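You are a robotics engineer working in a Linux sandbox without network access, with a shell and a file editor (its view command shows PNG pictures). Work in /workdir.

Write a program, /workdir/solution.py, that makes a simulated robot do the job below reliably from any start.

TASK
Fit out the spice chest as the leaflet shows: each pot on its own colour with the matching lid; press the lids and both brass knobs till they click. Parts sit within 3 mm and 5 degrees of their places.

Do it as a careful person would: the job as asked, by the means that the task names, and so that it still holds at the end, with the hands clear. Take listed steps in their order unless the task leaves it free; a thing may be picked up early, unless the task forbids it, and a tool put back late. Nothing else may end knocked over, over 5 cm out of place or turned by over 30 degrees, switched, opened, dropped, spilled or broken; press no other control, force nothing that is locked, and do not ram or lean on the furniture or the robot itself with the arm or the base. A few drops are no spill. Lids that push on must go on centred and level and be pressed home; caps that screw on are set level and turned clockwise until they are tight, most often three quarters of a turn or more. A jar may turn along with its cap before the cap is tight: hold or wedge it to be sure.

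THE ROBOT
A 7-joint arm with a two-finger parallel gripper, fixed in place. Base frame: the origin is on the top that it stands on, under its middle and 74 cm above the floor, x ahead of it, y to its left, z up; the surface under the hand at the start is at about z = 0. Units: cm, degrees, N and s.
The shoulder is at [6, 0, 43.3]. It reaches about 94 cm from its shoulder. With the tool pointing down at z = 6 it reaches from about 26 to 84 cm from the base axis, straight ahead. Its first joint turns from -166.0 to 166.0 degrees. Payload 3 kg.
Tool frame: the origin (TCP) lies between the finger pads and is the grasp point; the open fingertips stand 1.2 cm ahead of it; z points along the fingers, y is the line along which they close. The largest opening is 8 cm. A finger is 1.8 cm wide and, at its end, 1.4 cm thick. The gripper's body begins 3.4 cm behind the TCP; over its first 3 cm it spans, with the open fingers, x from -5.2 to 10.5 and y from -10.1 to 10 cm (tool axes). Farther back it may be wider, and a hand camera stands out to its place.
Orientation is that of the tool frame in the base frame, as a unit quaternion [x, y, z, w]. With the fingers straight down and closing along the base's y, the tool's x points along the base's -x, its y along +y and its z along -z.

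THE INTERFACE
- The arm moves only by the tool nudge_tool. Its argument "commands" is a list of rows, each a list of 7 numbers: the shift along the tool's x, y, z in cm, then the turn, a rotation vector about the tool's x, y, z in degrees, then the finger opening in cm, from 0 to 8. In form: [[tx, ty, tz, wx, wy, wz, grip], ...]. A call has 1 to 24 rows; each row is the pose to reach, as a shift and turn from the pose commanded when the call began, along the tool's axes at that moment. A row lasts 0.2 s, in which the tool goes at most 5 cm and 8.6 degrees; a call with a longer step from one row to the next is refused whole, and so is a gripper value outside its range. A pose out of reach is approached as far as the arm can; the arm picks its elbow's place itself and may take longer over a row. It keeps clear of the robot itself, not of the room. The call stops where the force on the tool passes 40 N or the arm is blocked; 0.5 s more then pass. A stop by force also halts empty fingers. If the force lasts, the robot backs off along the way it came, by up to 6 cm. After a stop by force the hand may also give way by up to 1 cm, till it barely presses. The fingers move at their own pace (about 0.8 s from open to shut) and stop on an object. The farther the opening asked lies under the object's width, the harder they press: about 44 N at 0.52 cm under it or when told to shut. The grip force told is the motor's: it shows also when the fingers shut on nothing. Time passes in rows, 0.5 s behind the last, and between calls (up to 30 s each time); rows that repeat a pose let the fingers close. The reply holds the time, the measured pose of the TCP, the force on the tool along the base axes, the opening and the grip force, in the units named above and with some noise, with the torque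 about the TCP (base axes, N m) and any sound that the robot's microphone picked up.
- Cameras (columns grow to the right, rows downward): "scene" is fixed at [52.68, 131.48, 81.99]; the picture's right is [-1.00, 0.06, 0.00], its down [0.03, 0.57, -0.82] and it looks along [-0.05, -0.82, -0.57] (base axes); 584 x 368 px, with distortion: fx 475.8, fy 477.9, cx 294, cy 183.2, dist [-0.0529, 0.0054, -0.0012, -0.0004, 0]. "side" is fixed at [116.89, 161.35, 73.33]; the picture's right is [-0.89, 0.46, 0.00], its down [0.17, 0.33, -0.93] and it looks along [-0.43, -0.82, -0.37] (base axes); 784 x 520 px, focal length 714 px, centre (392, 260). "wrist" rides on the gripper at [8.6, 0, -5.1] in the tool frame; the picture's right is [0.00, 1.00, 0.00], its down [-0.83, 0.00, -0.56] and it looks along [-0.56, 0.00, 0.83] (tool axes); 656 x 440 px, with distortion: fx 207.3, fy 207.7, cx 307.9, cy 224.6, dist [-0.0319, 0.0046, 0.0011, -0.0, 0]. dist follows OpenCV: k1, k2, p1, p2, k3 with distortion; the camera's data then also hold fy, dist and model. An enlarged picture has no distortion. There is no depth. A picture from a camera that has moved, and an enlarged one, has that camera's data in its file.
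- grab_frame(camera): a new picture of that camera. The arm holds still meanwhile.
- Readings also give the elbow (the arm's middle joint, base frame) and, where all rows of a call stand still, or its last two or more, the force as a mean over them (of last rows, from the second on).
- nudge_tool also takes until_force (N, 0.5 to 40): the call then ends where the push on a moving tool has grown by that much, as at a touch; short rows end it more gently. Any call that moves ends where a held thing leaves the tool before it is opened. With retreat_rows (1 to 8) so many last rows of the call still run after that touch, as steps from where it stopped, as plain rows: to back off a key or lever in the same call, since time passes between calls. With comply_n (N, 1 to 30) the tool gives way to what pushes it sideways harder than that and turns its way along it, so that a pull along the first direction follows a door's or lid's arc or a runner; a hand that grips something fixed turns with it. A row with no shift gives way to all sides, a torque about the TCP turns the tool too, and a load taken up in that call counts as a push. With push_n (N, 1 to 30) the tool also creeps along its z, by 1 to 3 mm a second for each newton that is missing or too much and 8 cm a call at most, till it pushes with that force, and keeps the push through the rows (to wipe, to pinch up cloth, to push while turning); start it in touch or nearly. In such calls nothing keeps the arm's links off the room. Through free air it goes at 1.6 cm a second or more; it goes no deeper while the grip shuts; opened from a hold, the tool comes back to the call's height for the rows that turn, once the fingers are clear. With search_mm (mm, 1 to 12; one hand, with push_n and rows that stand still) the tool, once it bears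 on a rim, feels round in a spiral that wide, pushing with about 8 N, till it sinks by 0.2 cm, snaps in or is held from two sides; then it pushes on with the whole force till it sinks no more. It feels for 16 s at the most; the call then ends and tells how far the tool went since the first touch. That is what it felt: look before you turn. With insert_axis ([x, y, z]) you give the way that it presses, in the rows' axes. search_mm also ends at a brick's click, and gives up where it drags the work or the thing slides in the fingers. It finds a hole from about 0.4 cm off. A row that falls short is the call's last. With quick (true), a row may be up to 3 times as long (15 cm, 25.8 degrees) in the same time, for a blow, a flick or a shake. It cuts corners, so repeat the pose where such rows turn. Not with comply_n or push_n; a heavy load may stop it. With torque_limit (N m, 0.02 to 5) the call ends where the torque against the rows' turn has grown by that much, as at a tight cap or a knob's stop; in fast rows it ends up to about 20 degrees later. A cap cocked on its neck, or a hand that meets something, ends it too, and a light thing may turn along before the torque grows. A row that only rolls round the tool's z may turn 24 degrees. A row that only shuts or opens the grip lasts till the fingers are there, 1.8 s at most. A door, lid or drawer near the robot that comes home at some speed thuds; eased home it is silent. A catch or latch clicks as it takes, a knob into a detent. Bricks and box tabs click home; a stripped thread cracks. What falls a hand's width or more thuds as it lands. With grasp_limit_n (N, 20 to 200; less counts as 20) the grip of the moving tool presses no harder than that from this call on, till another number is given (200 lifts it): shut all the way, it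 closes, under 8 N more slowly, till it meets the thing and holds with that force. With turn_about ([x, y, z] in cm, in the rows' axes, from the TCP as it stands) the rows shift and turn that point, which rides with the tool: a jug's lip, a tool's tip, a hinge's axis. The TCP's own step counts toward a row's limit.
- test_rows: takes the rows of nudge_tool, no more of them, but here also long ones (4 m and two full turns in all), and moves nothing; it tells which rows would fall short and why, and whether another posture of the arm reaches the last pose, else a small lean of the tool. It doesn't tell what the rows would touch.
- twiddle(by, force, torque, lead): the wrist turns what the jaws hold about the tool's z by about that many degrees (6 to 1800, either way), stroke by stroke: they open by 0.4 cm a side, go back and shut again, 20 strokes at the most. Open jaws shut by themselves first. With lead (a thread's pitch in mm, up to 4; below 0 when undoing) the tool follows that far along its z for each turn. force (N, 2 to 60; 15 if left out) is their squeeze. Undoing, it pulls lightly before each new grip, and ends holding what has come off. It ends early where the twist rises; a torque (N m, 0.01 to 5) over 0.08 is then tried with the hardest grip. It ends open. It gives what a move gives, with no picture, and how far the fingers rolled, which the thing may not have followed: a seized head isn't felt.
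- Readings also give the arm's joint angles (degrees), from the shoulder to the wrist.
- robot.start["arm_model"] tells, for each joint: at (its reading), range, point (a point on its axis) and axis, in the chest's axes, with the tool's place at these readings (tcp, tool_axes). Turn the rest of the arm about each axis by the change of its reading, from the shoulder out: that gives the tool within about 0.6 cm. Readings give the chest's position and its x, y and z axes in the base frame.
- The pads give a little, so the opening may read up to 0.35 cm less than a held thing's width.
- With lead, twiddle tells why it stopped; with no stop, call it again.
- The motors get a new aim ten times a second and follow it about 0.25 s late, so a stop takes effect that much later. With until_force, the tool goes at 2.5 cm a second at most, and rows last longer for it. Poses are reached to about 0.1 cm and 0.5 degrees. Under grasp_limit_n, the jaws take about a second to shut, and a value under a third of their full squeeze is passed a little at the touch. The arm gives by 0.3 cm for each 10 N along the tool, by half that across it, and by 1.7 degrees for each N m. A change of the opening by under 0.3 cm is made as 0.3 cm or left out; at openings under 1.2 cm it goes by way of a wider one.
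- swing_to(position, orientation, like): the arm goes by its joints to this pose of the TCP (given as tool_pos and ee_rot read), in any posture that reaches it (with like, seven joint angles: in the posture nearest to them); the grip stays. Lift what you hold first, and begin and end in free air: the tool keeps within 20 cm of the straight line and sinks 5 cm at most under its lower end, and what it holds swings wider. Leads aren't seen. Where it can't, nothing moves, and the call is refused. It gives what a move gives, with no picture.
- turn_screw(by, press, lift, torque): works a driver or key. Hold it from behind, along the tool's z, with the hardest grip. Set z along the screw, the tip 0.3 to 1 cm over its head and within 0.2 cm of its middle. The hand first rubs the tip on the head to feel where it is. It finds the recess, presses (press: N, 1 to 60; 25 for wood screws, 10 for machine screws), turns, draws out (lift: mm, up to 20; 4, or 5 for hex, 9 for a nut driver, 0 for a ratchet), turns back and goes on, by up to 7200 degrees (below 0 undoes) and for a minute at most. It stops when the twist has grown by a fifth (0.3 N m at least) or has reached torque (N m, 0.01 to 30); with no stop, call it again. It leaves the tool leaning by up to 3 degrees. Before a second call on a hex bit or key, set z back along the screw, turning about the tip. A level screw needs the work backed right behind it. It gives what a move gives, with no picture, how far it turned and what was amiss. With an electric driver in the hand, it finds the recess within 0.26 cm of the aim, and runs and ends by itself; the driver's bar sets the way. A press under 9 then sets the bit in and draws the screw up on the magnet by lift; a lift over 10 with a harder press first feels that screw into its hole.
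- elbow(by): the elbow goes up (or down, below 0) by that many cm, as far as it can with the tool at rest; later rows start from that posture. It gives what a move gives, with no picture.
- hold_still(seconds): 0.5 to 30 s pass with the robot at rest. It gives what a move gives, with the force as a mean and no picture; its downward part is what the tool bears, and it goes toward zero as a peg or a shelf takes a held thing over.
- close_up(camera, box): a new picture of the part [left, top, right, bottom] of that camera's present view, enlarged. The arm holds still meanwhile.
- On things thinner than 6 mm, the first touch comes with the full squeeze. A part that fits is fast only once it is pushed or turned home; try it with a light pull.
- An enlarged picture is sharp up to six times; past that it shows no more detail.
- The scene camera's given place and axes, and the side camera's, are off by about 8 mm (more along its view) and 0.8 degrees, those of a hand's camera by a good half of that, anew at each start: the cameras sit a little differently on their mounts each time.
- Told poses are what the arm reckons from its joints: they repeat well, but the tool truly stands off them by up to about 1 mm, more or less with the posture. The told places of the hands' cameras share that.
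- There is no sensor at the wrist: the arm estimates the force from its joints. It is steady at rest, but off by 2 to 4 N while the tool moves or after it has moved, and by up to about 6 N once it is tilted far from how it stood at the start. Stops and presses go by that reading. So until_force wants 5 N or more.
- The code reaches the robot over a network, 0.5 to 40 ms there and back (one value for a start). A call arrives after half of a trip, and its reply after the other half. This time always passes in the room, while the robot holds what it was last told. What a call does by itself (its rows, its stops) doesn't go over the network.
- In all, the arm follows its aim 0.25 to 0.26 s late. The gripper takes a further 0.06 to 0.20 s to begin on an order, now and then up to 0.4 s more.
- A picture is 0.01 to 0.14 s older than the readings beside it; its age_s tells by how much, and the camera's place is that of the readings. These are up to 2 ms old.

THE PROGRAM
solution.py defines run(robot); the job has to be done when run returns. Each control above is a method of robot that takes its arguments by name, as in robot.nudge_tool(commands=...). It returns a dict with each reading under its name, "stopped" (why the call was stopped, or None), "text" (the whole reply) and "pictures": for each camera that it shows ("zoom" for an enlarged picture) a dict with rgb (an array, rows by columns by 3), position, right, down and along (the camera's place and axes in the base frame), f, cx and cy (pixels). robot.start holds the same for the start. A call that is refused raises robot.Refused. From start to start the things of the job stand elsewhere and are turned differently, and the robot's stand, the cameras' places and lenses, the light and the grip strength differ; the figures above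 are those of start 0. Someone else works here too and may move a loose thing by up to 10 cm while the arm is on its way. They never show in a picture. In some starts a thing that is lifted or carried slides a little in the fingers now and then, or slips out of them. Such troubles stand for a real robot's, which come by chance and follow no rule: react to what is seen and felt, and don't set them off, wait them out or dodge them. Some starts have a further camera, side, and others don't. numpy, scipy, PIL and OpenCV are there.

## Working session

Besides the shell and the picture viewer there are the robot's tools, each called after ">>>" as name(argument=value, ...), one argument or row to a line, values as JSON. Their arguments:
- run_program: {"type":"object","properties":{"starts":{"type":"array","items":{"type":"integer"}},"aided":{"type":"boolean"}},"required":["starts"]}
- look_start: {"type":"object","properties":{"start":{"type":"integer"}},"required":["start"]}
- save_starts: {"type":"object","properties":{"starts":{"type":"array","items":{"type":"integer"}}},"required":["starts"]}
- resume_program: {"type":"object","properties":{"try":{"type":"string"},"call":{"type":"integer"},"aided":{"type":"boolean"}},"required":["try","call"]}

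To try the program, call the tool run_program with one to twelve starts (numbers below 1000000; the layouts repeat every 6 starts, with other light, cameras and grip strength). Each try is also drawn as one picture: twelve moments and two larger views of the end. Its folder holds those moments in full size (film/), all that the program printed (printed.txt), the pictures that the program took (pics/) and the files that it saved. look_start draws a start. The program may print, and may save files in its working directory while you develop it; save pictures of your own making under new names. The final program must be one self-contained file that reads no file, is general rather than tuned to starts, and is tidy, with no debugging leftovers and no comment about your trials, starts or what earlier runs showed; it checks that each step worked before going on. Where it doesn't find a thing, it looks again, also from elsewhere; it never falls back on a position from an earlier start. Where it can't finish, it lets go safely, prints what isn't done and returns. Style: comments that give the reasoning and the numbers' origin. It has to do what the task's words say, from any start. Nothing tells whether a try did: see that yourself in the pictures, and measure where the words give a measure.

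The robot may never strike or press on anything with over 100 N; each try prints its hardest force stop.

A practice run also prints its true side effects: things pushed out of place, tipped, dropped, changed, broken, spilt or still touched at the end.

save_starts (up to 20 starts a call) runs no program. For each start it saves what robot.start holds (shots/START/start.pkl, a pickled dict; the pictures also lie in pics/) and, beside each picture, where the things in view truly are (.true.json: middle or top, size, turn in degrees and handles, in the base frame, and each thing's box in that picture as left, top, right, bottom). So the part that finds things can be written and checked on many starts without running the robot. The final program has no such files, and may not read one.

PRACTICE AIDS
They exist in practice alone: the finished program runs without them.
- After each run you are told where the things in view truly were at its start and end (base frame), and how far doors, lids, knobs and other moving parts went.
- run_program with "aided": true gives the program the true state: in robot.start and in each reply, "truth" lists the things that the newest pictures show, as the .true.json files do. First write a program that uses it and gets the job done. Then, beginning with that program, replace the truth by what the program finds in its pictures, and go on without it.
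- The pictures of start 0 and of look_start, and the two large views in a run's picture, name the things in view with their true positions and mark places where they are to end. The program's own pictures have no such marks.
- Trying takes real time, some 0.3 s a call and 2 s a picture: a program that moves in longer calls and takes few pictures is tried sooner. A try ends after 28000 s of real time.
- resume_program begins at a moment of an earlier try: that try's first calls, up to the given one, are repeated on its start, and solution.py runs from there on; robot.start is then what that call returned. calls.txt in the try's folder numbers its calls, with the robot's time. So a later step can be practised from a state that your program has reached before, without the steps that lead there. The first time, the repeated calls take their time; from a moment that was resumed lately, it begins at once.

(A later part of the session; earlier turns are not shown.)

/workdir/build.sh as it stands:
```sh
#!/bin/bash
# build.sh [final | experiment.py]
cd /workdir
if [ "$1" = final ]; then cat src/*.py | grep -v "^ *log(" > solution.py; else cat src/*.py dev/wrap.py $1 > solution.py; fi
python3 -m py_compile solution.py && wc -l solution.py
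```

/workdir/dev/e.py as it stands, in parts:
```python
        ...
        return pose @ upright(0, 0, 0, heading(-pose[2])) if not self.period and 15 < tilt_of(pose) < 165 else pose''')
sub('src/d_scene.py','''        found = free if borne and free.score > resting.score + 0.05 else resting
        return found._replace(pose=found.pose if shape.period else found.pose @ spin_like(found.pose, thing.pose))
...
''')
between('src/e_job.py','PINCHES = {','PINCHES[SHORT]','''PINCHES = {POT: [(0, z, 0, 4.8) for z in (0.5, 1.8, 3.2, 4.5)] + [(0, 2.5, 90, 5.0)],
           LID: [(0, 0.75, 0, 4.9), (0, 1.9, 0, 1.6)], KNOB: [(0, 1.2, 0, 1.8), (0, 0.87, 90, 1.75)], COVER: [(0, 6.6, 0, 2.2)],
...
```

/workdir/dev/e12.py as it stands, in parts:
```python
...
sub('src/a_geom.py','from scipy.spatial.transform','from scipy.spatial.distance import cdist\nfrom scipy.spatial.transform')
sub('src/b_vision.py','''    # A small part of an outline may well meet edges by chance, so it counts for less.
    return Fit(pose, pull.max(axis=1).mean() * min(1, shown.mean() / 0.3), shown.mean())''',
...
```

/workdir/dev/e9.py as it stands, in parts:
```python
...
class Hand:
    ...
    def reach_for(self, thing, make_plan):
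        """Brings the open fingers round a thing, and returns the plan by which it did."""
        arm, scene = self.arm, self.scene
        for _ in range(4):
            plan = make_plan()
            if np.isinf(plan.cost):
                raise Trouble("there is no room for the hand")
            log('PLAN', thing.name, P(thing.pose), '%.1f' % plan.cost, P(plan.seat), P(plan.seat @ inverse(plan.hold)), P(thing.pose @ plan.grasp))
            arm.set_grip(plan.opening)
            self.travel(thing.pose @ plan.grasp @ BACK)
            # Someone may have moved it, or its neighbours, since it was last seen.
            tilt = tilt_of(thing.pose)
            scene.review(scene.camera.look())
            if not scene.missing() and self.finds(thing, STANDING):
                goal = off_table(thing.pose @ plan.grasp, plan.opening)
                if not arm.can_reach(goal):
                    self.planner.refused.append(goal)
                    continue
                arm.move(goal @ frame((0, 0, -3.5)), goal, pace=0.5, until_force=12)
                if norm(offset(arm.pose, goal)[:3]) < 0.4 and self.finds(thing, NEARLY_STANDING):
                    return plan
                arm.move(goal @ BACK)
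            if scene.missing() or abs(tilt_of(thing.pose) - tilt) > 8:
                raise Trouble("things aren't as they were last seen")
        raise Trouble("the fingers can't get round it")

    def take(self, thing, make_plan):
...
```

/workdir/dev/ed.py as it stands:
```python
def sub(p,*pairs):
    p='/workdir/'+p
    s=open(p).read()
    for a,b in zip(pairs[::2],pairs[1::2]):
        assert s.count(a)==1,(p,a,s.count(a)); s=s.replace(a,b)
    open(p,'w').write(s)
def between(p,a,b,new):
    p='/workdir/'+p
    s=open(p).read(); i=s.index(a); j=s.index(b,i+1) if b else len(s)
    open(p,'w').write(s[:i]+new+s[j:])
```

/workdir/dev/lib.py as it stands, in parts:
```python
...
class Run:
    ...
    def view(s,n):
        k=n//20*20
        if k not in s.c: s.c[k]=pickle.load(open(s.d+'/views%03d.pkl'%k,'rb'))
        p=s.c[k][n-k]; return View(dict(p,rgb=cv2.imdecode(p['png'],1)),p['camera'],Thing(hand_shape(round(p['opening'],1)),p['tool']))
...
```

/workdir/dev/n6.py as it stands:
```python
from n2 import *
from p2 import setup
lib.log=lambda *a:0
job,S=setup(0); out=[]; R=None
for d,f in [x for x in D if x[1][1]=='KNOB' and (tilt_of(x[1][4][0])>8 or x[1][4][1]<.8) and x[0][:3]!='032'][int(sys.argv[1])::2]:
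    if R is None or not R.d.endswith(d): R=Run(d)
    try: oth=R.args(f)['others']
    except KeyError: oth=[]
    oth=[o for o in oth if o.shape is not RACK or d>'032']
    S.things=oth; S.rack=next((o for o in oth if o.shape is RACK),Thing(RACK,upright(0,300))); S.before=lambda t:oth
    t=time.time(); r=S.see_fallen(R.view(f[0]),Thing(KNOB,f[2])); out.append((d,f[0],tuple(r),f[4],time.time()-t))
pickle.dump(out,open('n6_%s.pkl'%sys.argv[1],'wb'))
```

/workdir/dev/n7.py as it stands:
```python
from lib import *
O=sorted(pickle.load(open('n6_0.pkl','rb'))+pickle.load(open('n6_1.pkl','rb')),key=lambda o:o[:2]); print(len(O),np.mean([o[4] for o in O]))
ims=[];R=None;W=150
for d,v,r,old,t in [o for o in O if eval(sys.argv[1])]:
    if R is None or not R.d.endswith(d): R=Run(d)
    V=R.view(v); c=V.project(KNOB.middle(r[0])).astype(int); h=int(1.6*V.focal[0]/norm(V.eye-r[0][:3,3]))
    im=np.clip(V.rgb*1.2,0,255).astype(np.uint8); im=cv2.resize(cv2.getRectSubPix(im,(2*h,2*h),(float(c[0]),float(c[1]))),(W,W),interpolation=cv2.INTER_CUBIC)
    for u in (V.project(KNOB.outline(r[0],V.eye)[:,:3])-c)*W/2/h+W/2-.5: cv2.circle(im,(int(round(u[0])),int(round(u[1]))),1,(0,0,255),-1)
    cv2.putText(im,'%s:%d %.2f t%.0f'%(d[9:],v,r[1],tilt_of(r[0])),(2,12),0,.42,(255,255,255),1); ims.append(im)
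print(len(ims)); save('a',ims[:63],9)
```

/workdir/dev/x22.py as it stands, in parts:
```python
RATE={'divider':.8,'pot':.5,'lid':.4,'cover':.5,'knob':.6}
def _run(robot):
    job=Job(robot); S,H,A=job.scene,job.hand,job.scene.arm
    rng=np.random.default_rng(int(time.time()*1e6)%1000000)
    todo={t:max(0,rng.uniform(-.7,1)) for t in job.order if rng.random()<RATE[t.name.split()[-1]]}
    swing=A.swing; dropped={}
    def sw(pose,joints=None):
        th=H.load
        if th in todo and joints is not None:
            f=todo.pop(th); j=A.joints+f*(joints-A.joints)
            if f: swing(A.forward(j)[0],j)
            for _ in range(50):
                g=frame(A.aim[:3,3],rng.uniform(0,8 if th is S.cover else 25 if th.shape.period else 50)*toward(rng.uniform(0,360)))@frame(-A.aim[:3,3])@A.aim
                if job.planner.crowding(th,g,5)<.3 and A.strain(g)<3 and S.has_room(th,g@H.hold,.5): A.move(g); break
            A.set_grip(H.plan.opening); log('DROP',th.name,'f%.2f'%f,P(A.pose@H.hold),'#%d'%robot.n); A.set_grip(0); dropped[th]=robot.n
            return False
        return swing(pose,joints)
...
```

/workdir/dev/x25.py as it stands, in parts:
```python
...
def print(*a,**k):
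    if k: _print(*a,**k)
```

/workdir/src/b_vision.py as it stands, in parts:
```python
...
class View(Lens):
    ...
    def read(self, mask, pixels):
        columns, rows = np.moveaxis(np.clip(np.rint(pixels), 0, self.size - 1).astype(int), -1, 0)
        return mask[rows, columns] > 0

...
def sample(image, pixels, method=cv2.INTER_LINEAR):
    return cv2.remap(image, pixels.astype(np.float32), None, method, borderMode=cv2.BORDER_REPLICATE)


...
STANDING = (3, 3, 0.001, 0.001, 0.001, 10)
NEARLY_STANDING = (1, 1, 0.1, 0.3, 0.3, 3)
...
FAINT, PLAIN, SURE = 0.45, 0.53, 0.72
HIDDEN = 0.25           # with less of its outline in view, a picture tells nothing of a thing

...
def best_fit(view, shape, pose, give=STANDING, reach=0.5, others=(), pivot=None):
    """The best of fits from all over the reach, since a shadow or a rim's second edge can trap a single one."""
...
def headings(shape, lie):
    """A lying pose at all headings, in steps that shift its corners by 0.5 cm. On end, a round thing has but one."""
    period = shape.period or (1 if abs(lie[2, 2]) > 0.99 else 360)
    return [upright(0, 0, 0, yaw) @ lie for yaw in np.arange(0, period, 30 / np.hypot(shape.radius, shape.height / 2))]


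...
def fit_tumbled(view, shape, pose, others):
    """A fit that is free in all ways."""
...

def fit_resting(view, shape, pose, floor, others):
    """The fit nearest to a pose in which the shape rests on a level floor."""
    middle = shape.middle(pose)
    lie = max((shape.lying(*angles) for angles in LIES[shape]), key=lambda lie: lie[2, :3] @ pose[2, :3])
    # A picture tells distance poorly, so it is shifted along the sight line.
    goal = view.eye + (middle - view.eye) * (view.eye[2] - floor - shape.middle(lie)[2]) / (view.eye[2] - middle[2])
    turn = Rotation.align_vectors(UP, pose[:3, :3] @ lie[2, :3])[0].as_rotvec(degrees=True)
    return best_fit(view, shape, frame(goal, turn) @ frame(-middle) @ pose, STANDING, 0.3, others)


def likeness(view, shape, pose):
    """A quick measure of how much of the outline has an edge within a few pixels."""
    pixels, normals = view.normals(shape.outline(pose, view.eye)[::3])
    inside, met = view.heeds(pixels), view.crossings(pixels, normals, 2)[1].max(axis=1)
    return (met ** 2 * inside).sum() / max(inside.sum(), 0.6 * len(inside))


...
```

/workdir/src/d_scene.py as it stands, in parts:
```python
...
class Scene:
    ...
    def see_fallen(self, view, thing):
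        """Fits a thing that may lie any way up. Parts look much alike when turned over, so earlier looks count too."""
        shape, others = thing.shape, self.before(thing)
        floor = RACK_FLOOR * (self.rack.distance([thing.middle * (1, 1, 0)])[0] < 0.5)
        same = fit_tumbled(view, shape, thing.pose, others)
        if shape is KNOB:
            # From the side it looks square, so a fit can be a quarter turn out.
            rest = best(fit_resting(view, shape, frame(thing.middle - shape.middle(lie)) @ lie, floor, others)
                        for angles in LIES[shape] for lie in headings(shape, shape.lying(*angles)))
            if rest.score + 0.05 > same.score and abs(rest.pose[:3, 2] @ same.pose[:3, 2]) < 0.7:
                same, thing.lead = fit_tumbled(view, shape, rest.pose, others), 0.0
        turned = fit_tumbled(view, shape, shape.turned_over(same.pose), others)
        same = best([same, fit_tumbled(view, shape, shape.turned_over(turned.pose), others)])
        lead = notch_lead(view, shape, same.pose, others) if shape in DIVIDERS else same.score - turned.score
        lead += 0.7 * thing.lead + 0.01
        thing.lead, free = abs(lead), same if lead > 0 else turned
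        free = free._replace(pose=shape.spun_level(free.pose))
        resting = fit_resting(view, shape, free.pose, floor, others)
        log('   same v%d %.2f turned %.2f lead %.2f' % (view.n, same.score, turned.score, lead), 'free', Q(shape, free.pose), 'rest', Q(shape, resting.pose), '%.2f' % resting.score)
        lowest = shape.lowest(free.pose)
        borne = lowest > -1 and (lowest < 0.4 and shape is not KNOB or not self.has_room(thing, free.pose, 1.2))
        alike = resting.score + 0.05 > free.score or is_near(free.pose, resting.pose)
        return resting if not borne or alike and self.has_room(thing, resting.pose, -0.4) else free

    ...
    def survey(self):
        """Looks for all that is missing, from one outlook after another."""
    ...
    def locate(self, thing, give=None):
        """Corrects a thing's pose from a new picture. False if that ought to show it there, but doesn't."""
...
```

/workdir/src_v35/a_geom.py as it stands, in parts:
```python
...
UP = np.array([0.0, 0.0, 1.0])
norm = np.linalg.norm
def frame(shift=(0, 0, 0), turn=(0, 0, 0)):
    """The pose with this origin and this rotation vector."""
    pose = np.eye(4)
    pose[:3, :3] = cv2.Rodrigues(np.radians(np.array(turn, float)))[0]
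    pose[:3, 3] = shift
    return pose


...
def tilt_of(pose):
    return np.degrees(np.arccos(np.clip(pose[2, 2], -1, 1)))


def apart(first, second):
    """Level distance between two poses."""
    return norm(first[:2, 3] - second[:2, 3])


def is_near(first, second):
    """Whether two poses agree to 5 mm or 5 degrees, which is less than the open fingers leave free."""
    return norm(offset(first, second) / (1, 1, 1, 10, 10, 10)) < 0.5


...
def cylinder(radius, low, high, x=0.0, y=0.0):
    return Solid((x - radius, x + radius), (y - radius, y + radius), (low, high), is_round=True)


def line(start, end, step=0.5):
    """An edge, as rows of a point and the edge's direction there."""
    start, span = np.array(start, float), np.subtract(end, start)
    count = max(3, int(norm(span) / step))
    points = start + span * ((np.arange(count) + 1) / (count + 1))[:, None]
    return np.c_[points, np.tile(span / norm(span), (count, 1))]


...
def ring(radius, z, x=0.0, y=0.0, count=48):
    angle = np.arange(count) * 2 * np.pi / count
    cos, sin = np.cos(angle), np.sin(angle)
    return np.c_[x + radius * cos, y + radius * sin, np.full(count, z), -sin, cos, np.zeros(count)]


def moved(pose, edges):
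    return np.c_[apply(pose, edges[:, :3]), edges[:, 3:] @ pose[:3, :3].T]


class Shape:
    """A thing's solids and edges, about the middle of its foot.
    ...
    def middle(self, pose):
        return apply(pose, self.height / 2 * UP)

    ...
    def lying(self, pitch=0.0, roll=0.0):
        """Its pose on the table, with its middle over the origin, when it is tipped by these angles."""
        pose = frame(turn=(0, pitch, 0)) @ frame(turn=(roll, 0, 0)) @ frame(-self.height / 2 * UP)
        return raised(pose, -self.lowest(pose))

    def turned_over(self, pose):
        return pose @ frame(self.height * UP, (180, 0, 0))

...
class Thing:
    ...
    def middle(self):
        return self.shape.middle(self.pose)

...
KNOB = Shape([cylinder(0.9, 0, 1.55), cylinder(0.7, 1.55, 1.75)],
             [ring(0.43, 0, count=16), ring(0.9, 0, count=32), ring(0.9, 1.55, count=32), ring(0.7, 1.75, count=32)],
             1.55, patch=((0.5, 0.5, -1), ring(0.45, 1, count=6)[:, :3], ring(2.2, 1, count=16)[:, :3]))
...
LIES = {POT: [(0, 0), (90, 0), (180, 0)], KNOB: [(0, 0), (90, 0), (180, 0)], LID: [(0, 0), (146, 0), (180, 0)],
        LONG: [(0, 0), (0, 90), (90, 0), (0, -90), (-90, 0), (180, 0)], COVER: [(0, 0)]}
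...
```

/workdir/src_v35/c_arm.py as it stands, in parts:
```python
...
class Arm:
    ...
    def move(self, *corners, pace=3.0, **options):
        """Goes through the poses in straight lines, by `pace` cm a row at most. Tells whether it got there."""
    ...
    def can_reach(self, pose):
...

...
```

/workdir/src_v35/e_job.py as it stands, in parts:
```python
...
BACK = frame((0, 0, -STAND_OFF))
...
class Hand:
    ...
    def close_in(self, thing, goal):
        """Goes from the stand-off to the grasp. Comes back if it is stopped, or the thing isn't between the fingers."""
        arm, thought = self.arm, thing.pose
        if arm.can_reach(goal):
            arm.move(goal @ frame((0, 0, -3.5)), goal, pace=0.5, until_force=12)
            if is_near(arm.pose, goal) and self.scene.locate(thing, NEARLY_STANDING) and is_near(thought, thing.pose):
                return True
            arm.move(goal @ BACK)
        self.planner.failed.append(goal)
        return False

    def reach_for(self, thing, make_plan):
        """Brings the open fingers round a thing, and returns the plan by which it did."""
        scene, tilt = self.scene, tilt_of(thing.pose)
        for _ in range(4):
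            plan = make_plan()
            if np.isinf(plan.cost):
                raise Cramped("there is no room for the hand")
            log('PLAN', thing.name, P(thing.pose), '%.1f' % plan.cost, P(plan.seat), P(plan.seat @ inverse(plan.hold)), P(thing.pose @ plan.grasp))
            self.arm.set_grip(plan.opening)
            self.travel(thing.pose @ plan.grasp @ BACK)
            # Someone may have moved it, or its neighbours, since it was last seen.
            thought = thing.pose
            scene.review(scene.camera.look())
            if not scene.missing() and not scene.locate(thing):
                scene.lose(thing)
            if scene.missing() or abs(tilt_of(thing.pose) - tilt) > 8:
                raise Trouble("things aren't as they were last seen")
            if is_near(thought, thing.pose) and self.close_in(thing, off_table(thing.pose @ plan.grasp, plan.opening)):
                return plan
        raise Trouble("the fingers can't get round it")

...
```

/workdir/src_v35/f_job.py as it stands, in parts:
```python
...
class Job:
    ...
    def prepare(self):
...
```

View /workdir/pics/a.png

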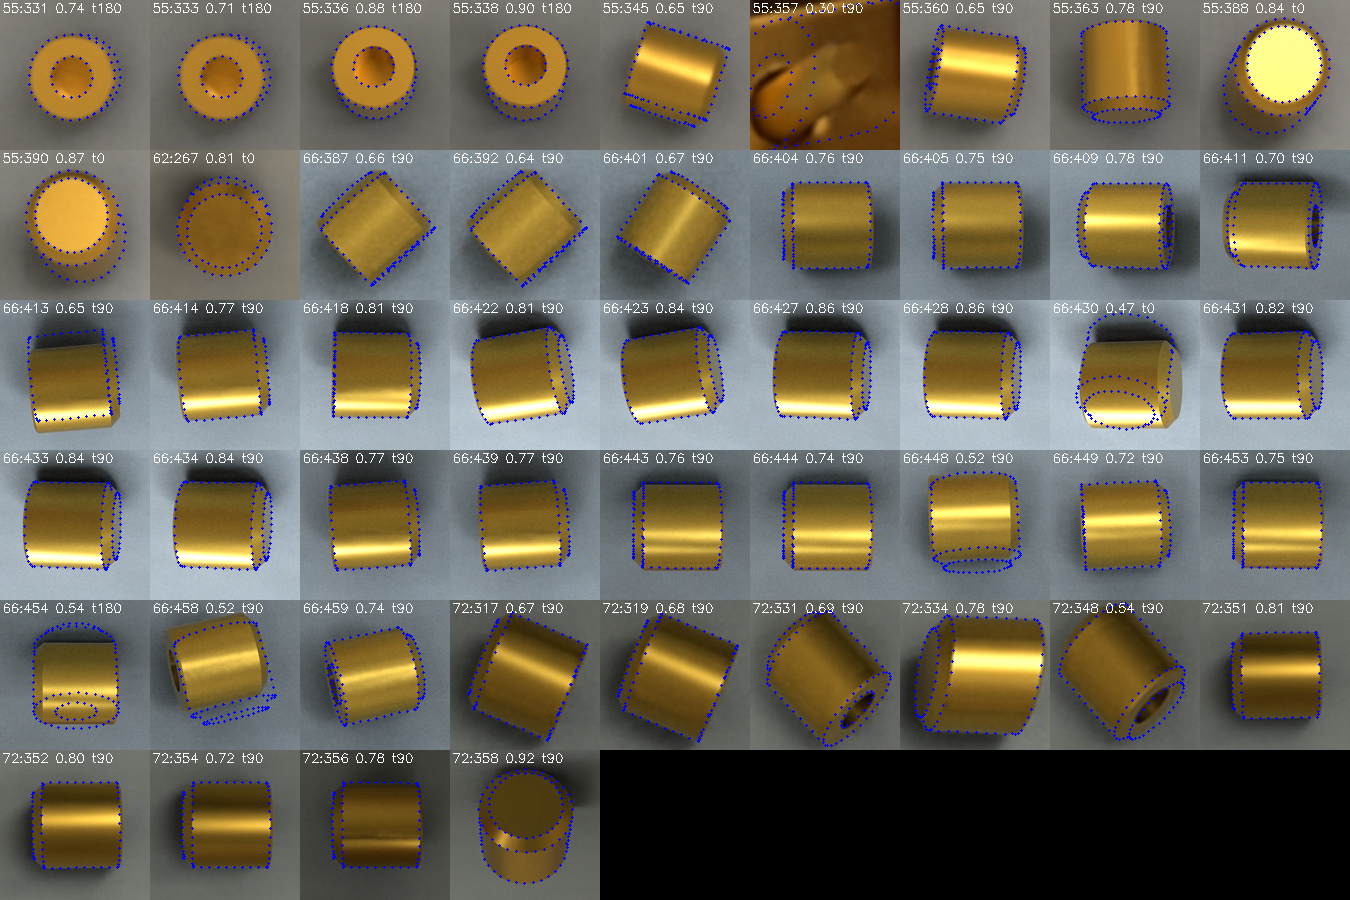

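```bash
cd /workdir/dev; python3 - <<'EOF'
from ed import *
between('src/d_scene.py','        if shape is KNOB:\n            # From the side','        turned = fit_tumbled(','''        if shape is KNOB and (across := fit_crosswise(view, same, floor, others)):
            same, thing.lead = fit_tumbled(view, shape, across.pose, others), 0.0
''')
sub('src/b_vision.py','''def likeness(view''','''def sheen(view, pose):
    """How well a knob's sheen runs along that pose's axis, as it does on any polished cylinder: -1 to 1."""
    inside = np.vstack([line(point + 0.3 * UP, point + 1.3 * UP, 0.2) for point in ring(0.6, 0)[:, :3]])
    pixels, normals = view.normals(moved(pose, inside))
    (dx, dy), (nx, ny) = (sample(slope, pixels[None])[0].T for slope in view.slopes), normals.T
    across, along = norm(dx * nx + dy * ny), norm(dx * ny - dy * nx)
    return (across - along) / (across + along + view.grain)


def fit_crosswise(view, found, floor, others):
    """From the side a knob looks square. Gives a better fit a quarter turn from that one, or None."""
    def merit(some):
        return some.score + 0.1 * sheen(view, some.pose)

    lies = [pose for angles in LIES[KNOB] for pose in headings(KNOB, KNOB.lying(*angles))]
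    starts = [frame(KNOB.middle(found.pose) - KNOB.middle(lie)) @ lie for lie in lies]
    resting = max((fit_resting(view, KNOB, start, floor, others, 0.6) for start in starts), key=merit)
    crosswise = abs(resting.pose[:3, 2] @ found.pose[:3, 2]) < 0.7
    return resting if crosswise and merit(resting) + FREEDOM > merit(found) else None


def likeness(view''','def fit_resting(view, shape, pose, floor, others):','def fit_resting(view, shape, pose, floor, others, reach=0.3):','@ pose, STANDING, 0.3, others)','@ pose, STANDING, reach, others)',
'''HIDDEN = 0.25  ''','''FREEDOM = 0.05          # what a fit gains by chance when it is free to tip and rise
HIDDEN = 0.25  ''')
sub('src/d_scene.py','resting.score + 0.05 >','resting.score + FREEDOM >')
EOF
export OMP_NUM_THREADS=1 OPENBLAS_NUM_THREADS=1; time (python3 n6.py 0 & python3 n6.py 1; wait); python3 n7.py "o[0][:3]!='033'"; cp ../pics/a.png ../pics/b.png;  python3 n7.py "o[0][:3]=='033'"
```

```text
98 5.1112584143268815
49
98 5.1112584143268815
49
real	4m13.023s
user	8m14.114s
sys	0m1.053s
```

View /workdir/pics/b.png

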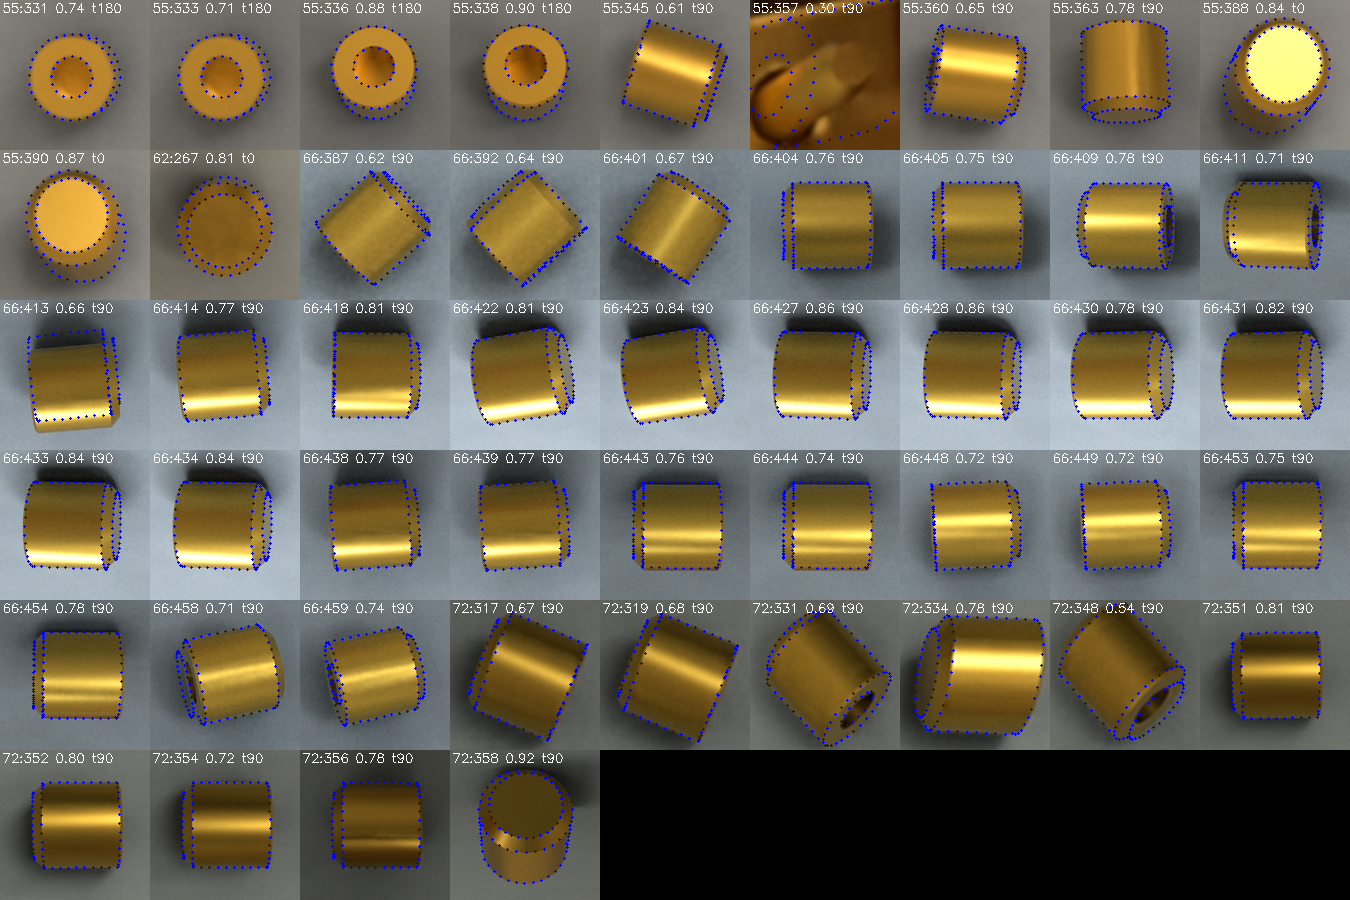

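View /workdir/pics/a.png

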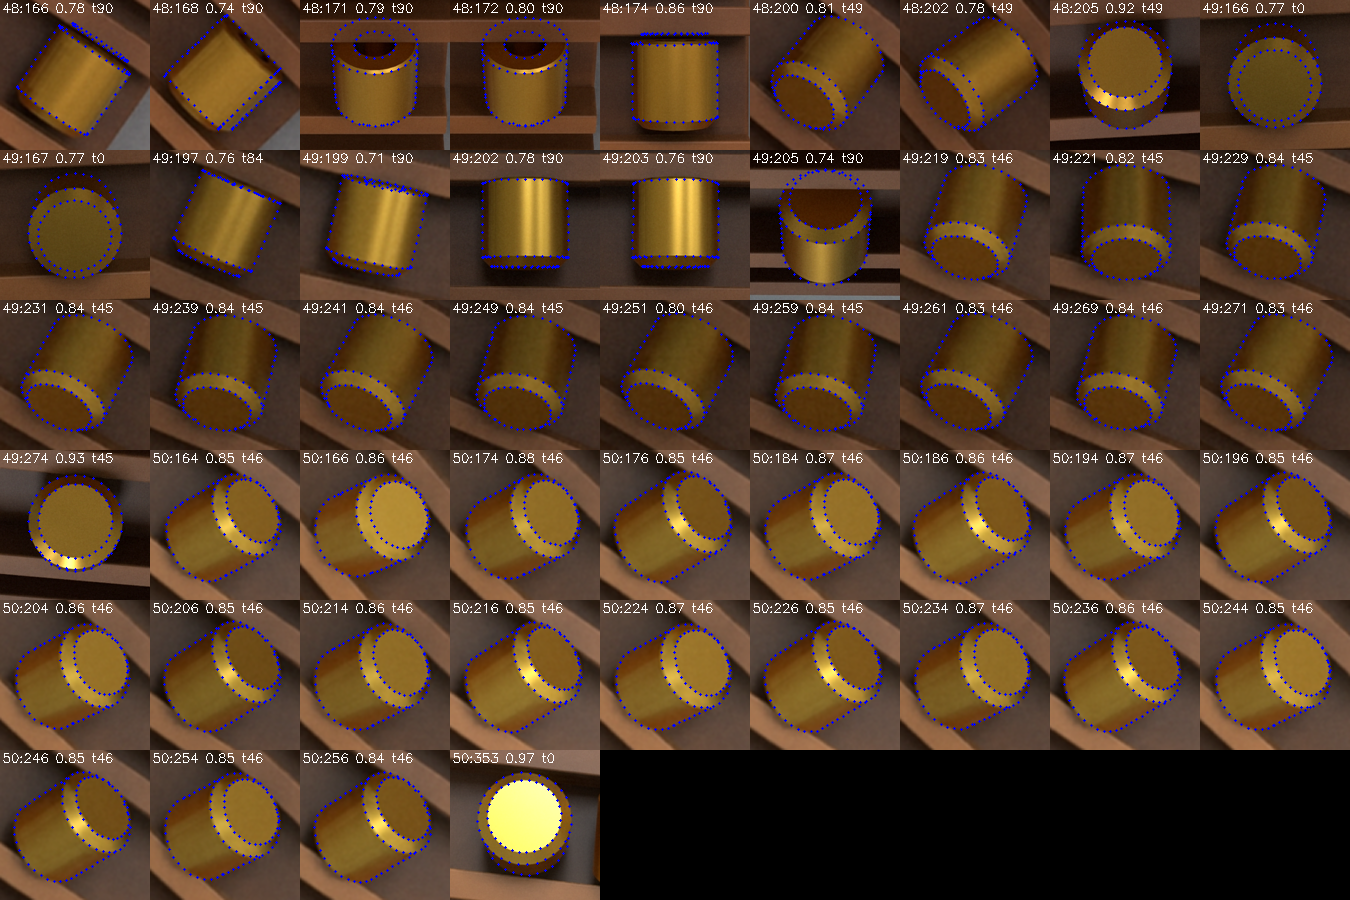

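```bash
cd /workdir/dev; cat > n8.py <<'EOF'
from lib import *
import lib
def mk(f,a,b): return Shape([cylinder(0.9, f, a), cylinder(0.7, 0, b)],[ring(0.43, 0, count=16), ring(0.9, f, count=32), ring(0.9, a, count=32), ring(0.7, b, count=32)],a)
M=[KNOB,mk(.05,1.6,1.8),mk(0,1.6,1.8),mk(.03,1.6,1.8)]
sc=[];ds=[]
for d in sorted(glob.glob('/workdir/runs/039_*')):
    R=Run(d.split('/')[-1])
    for f in R.F:
        if f[1]=='KNOB' and f[5]=='locate' and f[4][1]>.5 and abs(f[4][0][2,3])<.1 and tilt_of(f[4][0])<1 and f[4][2]>.9:
            V=R.view(f[0]); r=[best_fit(V,m,f[4][0],STANDING,.3) for m in M]; sc.append([x.score for x in r]); ds.append([apart(x.pose,r[0].pose) for x in r])
print('standing',len(sc),np.mean(sc,0)*100,np.mean(ds,0))
O=sorted(pickle.load(open('n6_0.pkl','rb'))+pickle.load(open('n6_1.pkl','rb')),key=lambda o:o[:2]); sc=[];fl=[]
for d,v,r,_,_ in O:
    if d[:3] in('034','039') and abs(tilt_of(r[0])-90)<1 and v not in(357,392,401,413,458):
        V=Run(d).view(v); sc.append([best_fit(V,m,r[0],STANDING,.3).score for m in M]); fl.append([best_fit(V,m,m.turned_over(r[0]),STANDING,.3).score for m in M])
sc,fl=np.array(sc),np.array(fl); print('lying',len(sc),sc.mean(0)*100,(sc-fl).mean(0)*100,(sc<fl).sum(0))
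for d,v,r,_,_ in O:
    if (d[-2:],v) in(('66',392),('66',401),('48',168)): print(v,sheen(Run(d).view(v),r[0]))
EOF
python3 n8.py; cd ..; grep -h "LEDGE 1.0" runs/03[49]_*/log.txt | awk '{printf "%s ",$3}'
```

```text
standing 60 [90.39 90.38 89.26 89.96] [0.   0.03 0.02 0.02]
lying 37 [75.78 76.32 79.24 77.93] [12.59 13.1  13.07 12.87] [1 2 1 2]
168 0.37818655647518934
392 -0.2735868540717697
401 0.5455303417250911
-0.02 0.01 0.04 -0.01 0.00 0.06 0.00 0.03 0.07 -0.04 0.03 -0.06 -0.04 0.03 0.04 0.04 0.07 0.03 0.03 0.01 0.02 -0.02 -0.00 -0.00 -0.07 -0.04 0.07 -0.01 -0.00 0.10 -0.04 0.04 -0.00 0.08 -0.06 0.04 -0.02 0.09 0.02 0.00 -0.01 0.01 0.10 0.02 -0.10 0.06 
```

```bash
cd /workdir; sed -i 's/some.score + 0.1 \* sheen/some.score + 0.15 * sheen/' src/b_vision.py; sed -i 's/across.pose, others), 0.0$/across.pose, others), 0.02/' src/d_scene.py; grep -n "sheen(view, some\|across.pose" src/*.py; export RUN=039; . ./fn.sh; n=$(grep -n "passed\|40 N\|force on the tool" runs/039_start71/log.txt | head -1 | cut -d: -f1); echo $n; g 71 $((n-14)),$((n+8)) 170; echo; n=$(grep -n "TROUBLE second knob" runs/039_start69/log.txt | head -1 | cut -d: -f1); f 69 $((n-28)),$((n+1)) 170
```

```text
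src/b_vision.py:360:        return some.score + 0.15 * sheen(view, some.pose)
src/d_scene.py:215:            same, thing.lead = fit_tumbled(view, shape, across.pose, others), 0.02
869
 #648 nudge 7 u15 (62.66 -20.34 8.48 y-7.9 l28.2) F [1.9, 1.1, 2.4] op 1.67 20.0 
HOLD [-0.05 0.05 -0.05 0.05 -0.04 0.02] (62.59 -20.28 6.27 y82.08 t0.1)
MISS 0.017 [-0. 0.01 -1.67 -0.14 -0.03 0.01]
 #650 nudge 10 u9 (62.67 -20.33 7.82 y-8.0 l28.2) F [1.6, 2.0, 1.9] op 1.67 19.4 
HOLD [-0.04 0.03 -0.06 0.01 -0.05 -0. ] (62.59 -20.29 5.62 y81.96 t0.2)
LEDGE 1.0 0.02
 #652 nudge 3 u9 (62.68 -20.35 7.30 y-8.0 l28.2) F [1.8, 0.6, 2.6] op 1.67 20.0 
 #653 nudge 11 u9 (62.74 -20.35 7.17 y-7.9 l28.2) F [1.0, 1.5, 3.6] op 1.67 20.2 row 10: touch d po 
HOLD [-0.05 0.05 -0.05 0. -0.02 0.01] (62.67 -20.29 4.96 y82.07 t0.2)
LEDGE -0.2 0.56
 #655 nudge 15 u16 (62.86 -20.38 6.74 y-8.0 l28.1) F [-1.9, 1.4, 16.2] op 1.69 19.8 
 #656 nudge 20 u28 (62.98 -20.38 6.32 y-8.0 l28.1) F [-0.3, 1.0, 2.6] op 1.69 20.2 row 20: the force on the tool passed its lim {'heard': 'snap'}
 #657 nudge 1 (62.98 -20.38 6.31 y-8.0 l28.1) F [0.5, 0.6, 1.9] op 3.19 0.0 
 #658 nudge 3 (66.18 -20.82 12.45 y-8.0 l28.1) F [0.7, 0.7, -0.3] op 3.19 0.0 
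 fit v312 locate KNOB (62.63 -20.28 4.60 y172.33 t0.0) s0.62 v1.00 d [-0.06 -0.01 0. -0. 0. -0. ]
SEATED first knob [-0.06 0.01 0. -0. 0. -0. ]
PLAN second knob (6.74 -14.69 -0.00 y-0.00 t0.0) 5.7 (39.19 -37.65 0.00 y30.00 t0.0) (39.34 -37.80 2.22 y-45.0 l48.0) (6.80 -14.91 2.22 y-75.0 l48.0)
 #660 nudge 1 (66.18 -20.85 12.48 y-8.0 l28.1) F [0.9, 0.7, -0.6] op 3.19 0.1 
 #661 swing 0 (66.15 -20.80 16.04 y-8.0 l28.0) F [0.6, 0.6, -0.5] op 3.19 0.0 [-18 53 0 75 -4 79 -8] 

 #801 nudge 1 (38.7 12.5 6.6 y41.5 l-3.3) op 3.1 0.2 
 #802 nudge 3 (38.5 12.3 13.5 y41.5 l-3.3) op 3.1 0.1 
 fit v382 locate KNOB (38.8 12.6 4.5 y41.5 t0.0) s0.6 v1.0 d [ 0.1 0.0 0. 0. -0. 0. ]
SEATED first knob [ 0.1 0.0 0. 0. -0. 0. ]
PLAN second knob (16.8 6.5 -0.0 y-0.0 t0.0) 11.8 (57.4 29.0 4.5 y56.5 t0.0) (57.6 29.2 6.8 y41.5 l42.0) (17.0 6.5 2.2 y-15.0 l42.0)
 #804 nudge 1 (38.6 12.3 13.5 y41.5 l-3.3) op 3.1 0.0 
 #805 swing 0 (21.5 5.2 7.4 y-15.0 l41.9) op 3.1 0.0 [ 9 26 1 163 31 33 -7] 
 fit v384 locate KNOB (16.8 6.5 0.0 y-0.0 t0.0) s0.8 v1.0 d [ 0.0 0. 0. -0. 0. 0. ]
 #808 test would fall short: row 1 (row 1: the arm would meet the robot's body; short by 1.9 cm and 0.0 degrees; no clear posture reaches the last pose from here
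PLAN second knob (16.8 6.5 0.0 y-0.0 t0.0) 21.4 (57.4 29.0 4.5 y56.5 t0.0) (57.6 29.2 6.8 y41.5 l42.0) (17.0 6.5 2.2 y-15.0 l42.0)
 #809 nudge 1 (21.5 5.2 7.4 y-15.1 l41.9) op 3.1 0.0 
 #810 swing 0 (21.5 5.2 7.4 y-15.1 l41.9) op 3.1 0.0 [ 9 26 1 163 31 33 -7] 
 fit v386 locate KNOB (16.8 6.5 0.0 y0.0 t0.0) s0.8 v1.0 d [-0.0 -0.0 0. -0. 0. 0. ]
 #813 test would fall short: row 1 (row 1: the arm would meet the robot's body; short by 2.0 cm and 0.0 degrees; no clear posture reaches the last pose from here
PLAN second knob (16.8 6.5 0.0 y0.0 t0.0) 31.6 (57.4 29.0 4.5 y56.5 t0.0) (57.6 29.2 6.8 y41.5 l42.0) (17.0 6.5 2.2 y-15.0 l42.0)
 #814 nudge 1 (21.5 5.2 7.4 y-15.1 l41.9) op 3.1 0.0 
 #815 swing 0 (21.5 5.2 7.4 y-15.1 l41.9) op 3.1 0.1 [ 9 26 1 163 31 33 -7] 
 fit v388 locate KNOB (16.8 6.5 0.0 y0.0 t0.0) s0.8 v1.0 d [ 0. -0. 0. 0. 0. 0.]
 #818 test would fall short: row 1 (row 1: the arm would meet the robot's body; short by 2.0 cm and 0.0 degrees; no clear posture reaches the last pose from here
PLAN second knob (16.8 6.5 0.0 y0.0 t0.0) 41.6 (57.4 29.0 4.5 y56.5 t0.0) (57.6 29.2 6.8 y41.5 l42.0) (17.0 6.5 2.2 y-15.0 l42.0)
 #819 nudge 1 (21.5 5.2 7.4 y-15.1 l41.9) op 3.1 0.1 
 #820 swing 0 (21.5 5.2 7.4 y-15.1 l41.9) op 3.1 0.0 [ 9 26 1 163 31 33 -7] 
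 fit v390 locate KNOB (16.8 6.5 0.0 y0.0 t0.0) s0.8 v1.0 d [-0. -0. 0. -0. -0. -0.]
 #823 test would fall short: row 1 (row 1: the arm would meet the robot's body; short by 2.0 cm and 0.0 degrees; no clear posture reaches the last pose from here
TROUBLE second knob the fingers can't get round it (21.5 5.2 7.4 y-15.1 l41.9) 3.19
 #824 nudge 8 (21.5 5.2 31.0 y-15.2 l41.8) op 3.1 0.0 
```

```bash
cd /workdir/dev; python3 - <<'EOF'
from ed import *
between('src/e_job.py','        if arm.can_reach(goal):\n','    def reach_for(','''        if not arm.can_reach(goal):
            self.planner.failed += 5 * [goal]      # unlike a stop, this is no matter of chance
            return False
        arm.move(goal @ frame((0, 0, -3.5)), goal, pace=0.5, until_force=12)
        if is_near(arm.pose, goal) and self.scene.locate(thing, NEARLY_STANDING) and is_near(thought, thing.pose):
            return True
        arm.move(goal @ BACK)
        self.planner.failed.append(goal)
        return False

''')
s=open('x22.py').read()
s=s.replace("    todo={t:max(0,rng.uniform(-.7,1)) for t in job.order if rng.random()<RATE[t.name.split()[-1]]}\n","    job.prepare(); S.survey(); job.order=[*S.dividers,S.cover,*S.knobs]\n    todo={t:max(0,rng.uniform(-1.5,1)) for t in S.knobs}\n").replace("rng.uniform(0,8 if th is S.cover else 25 if th.shape.period else 50)","rng.uniform(25,60)")
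open('x27.py','w').write(s)
EOF
cd ..; ./build.sh dev/x27.py
```

```text
2111 solution.py
```

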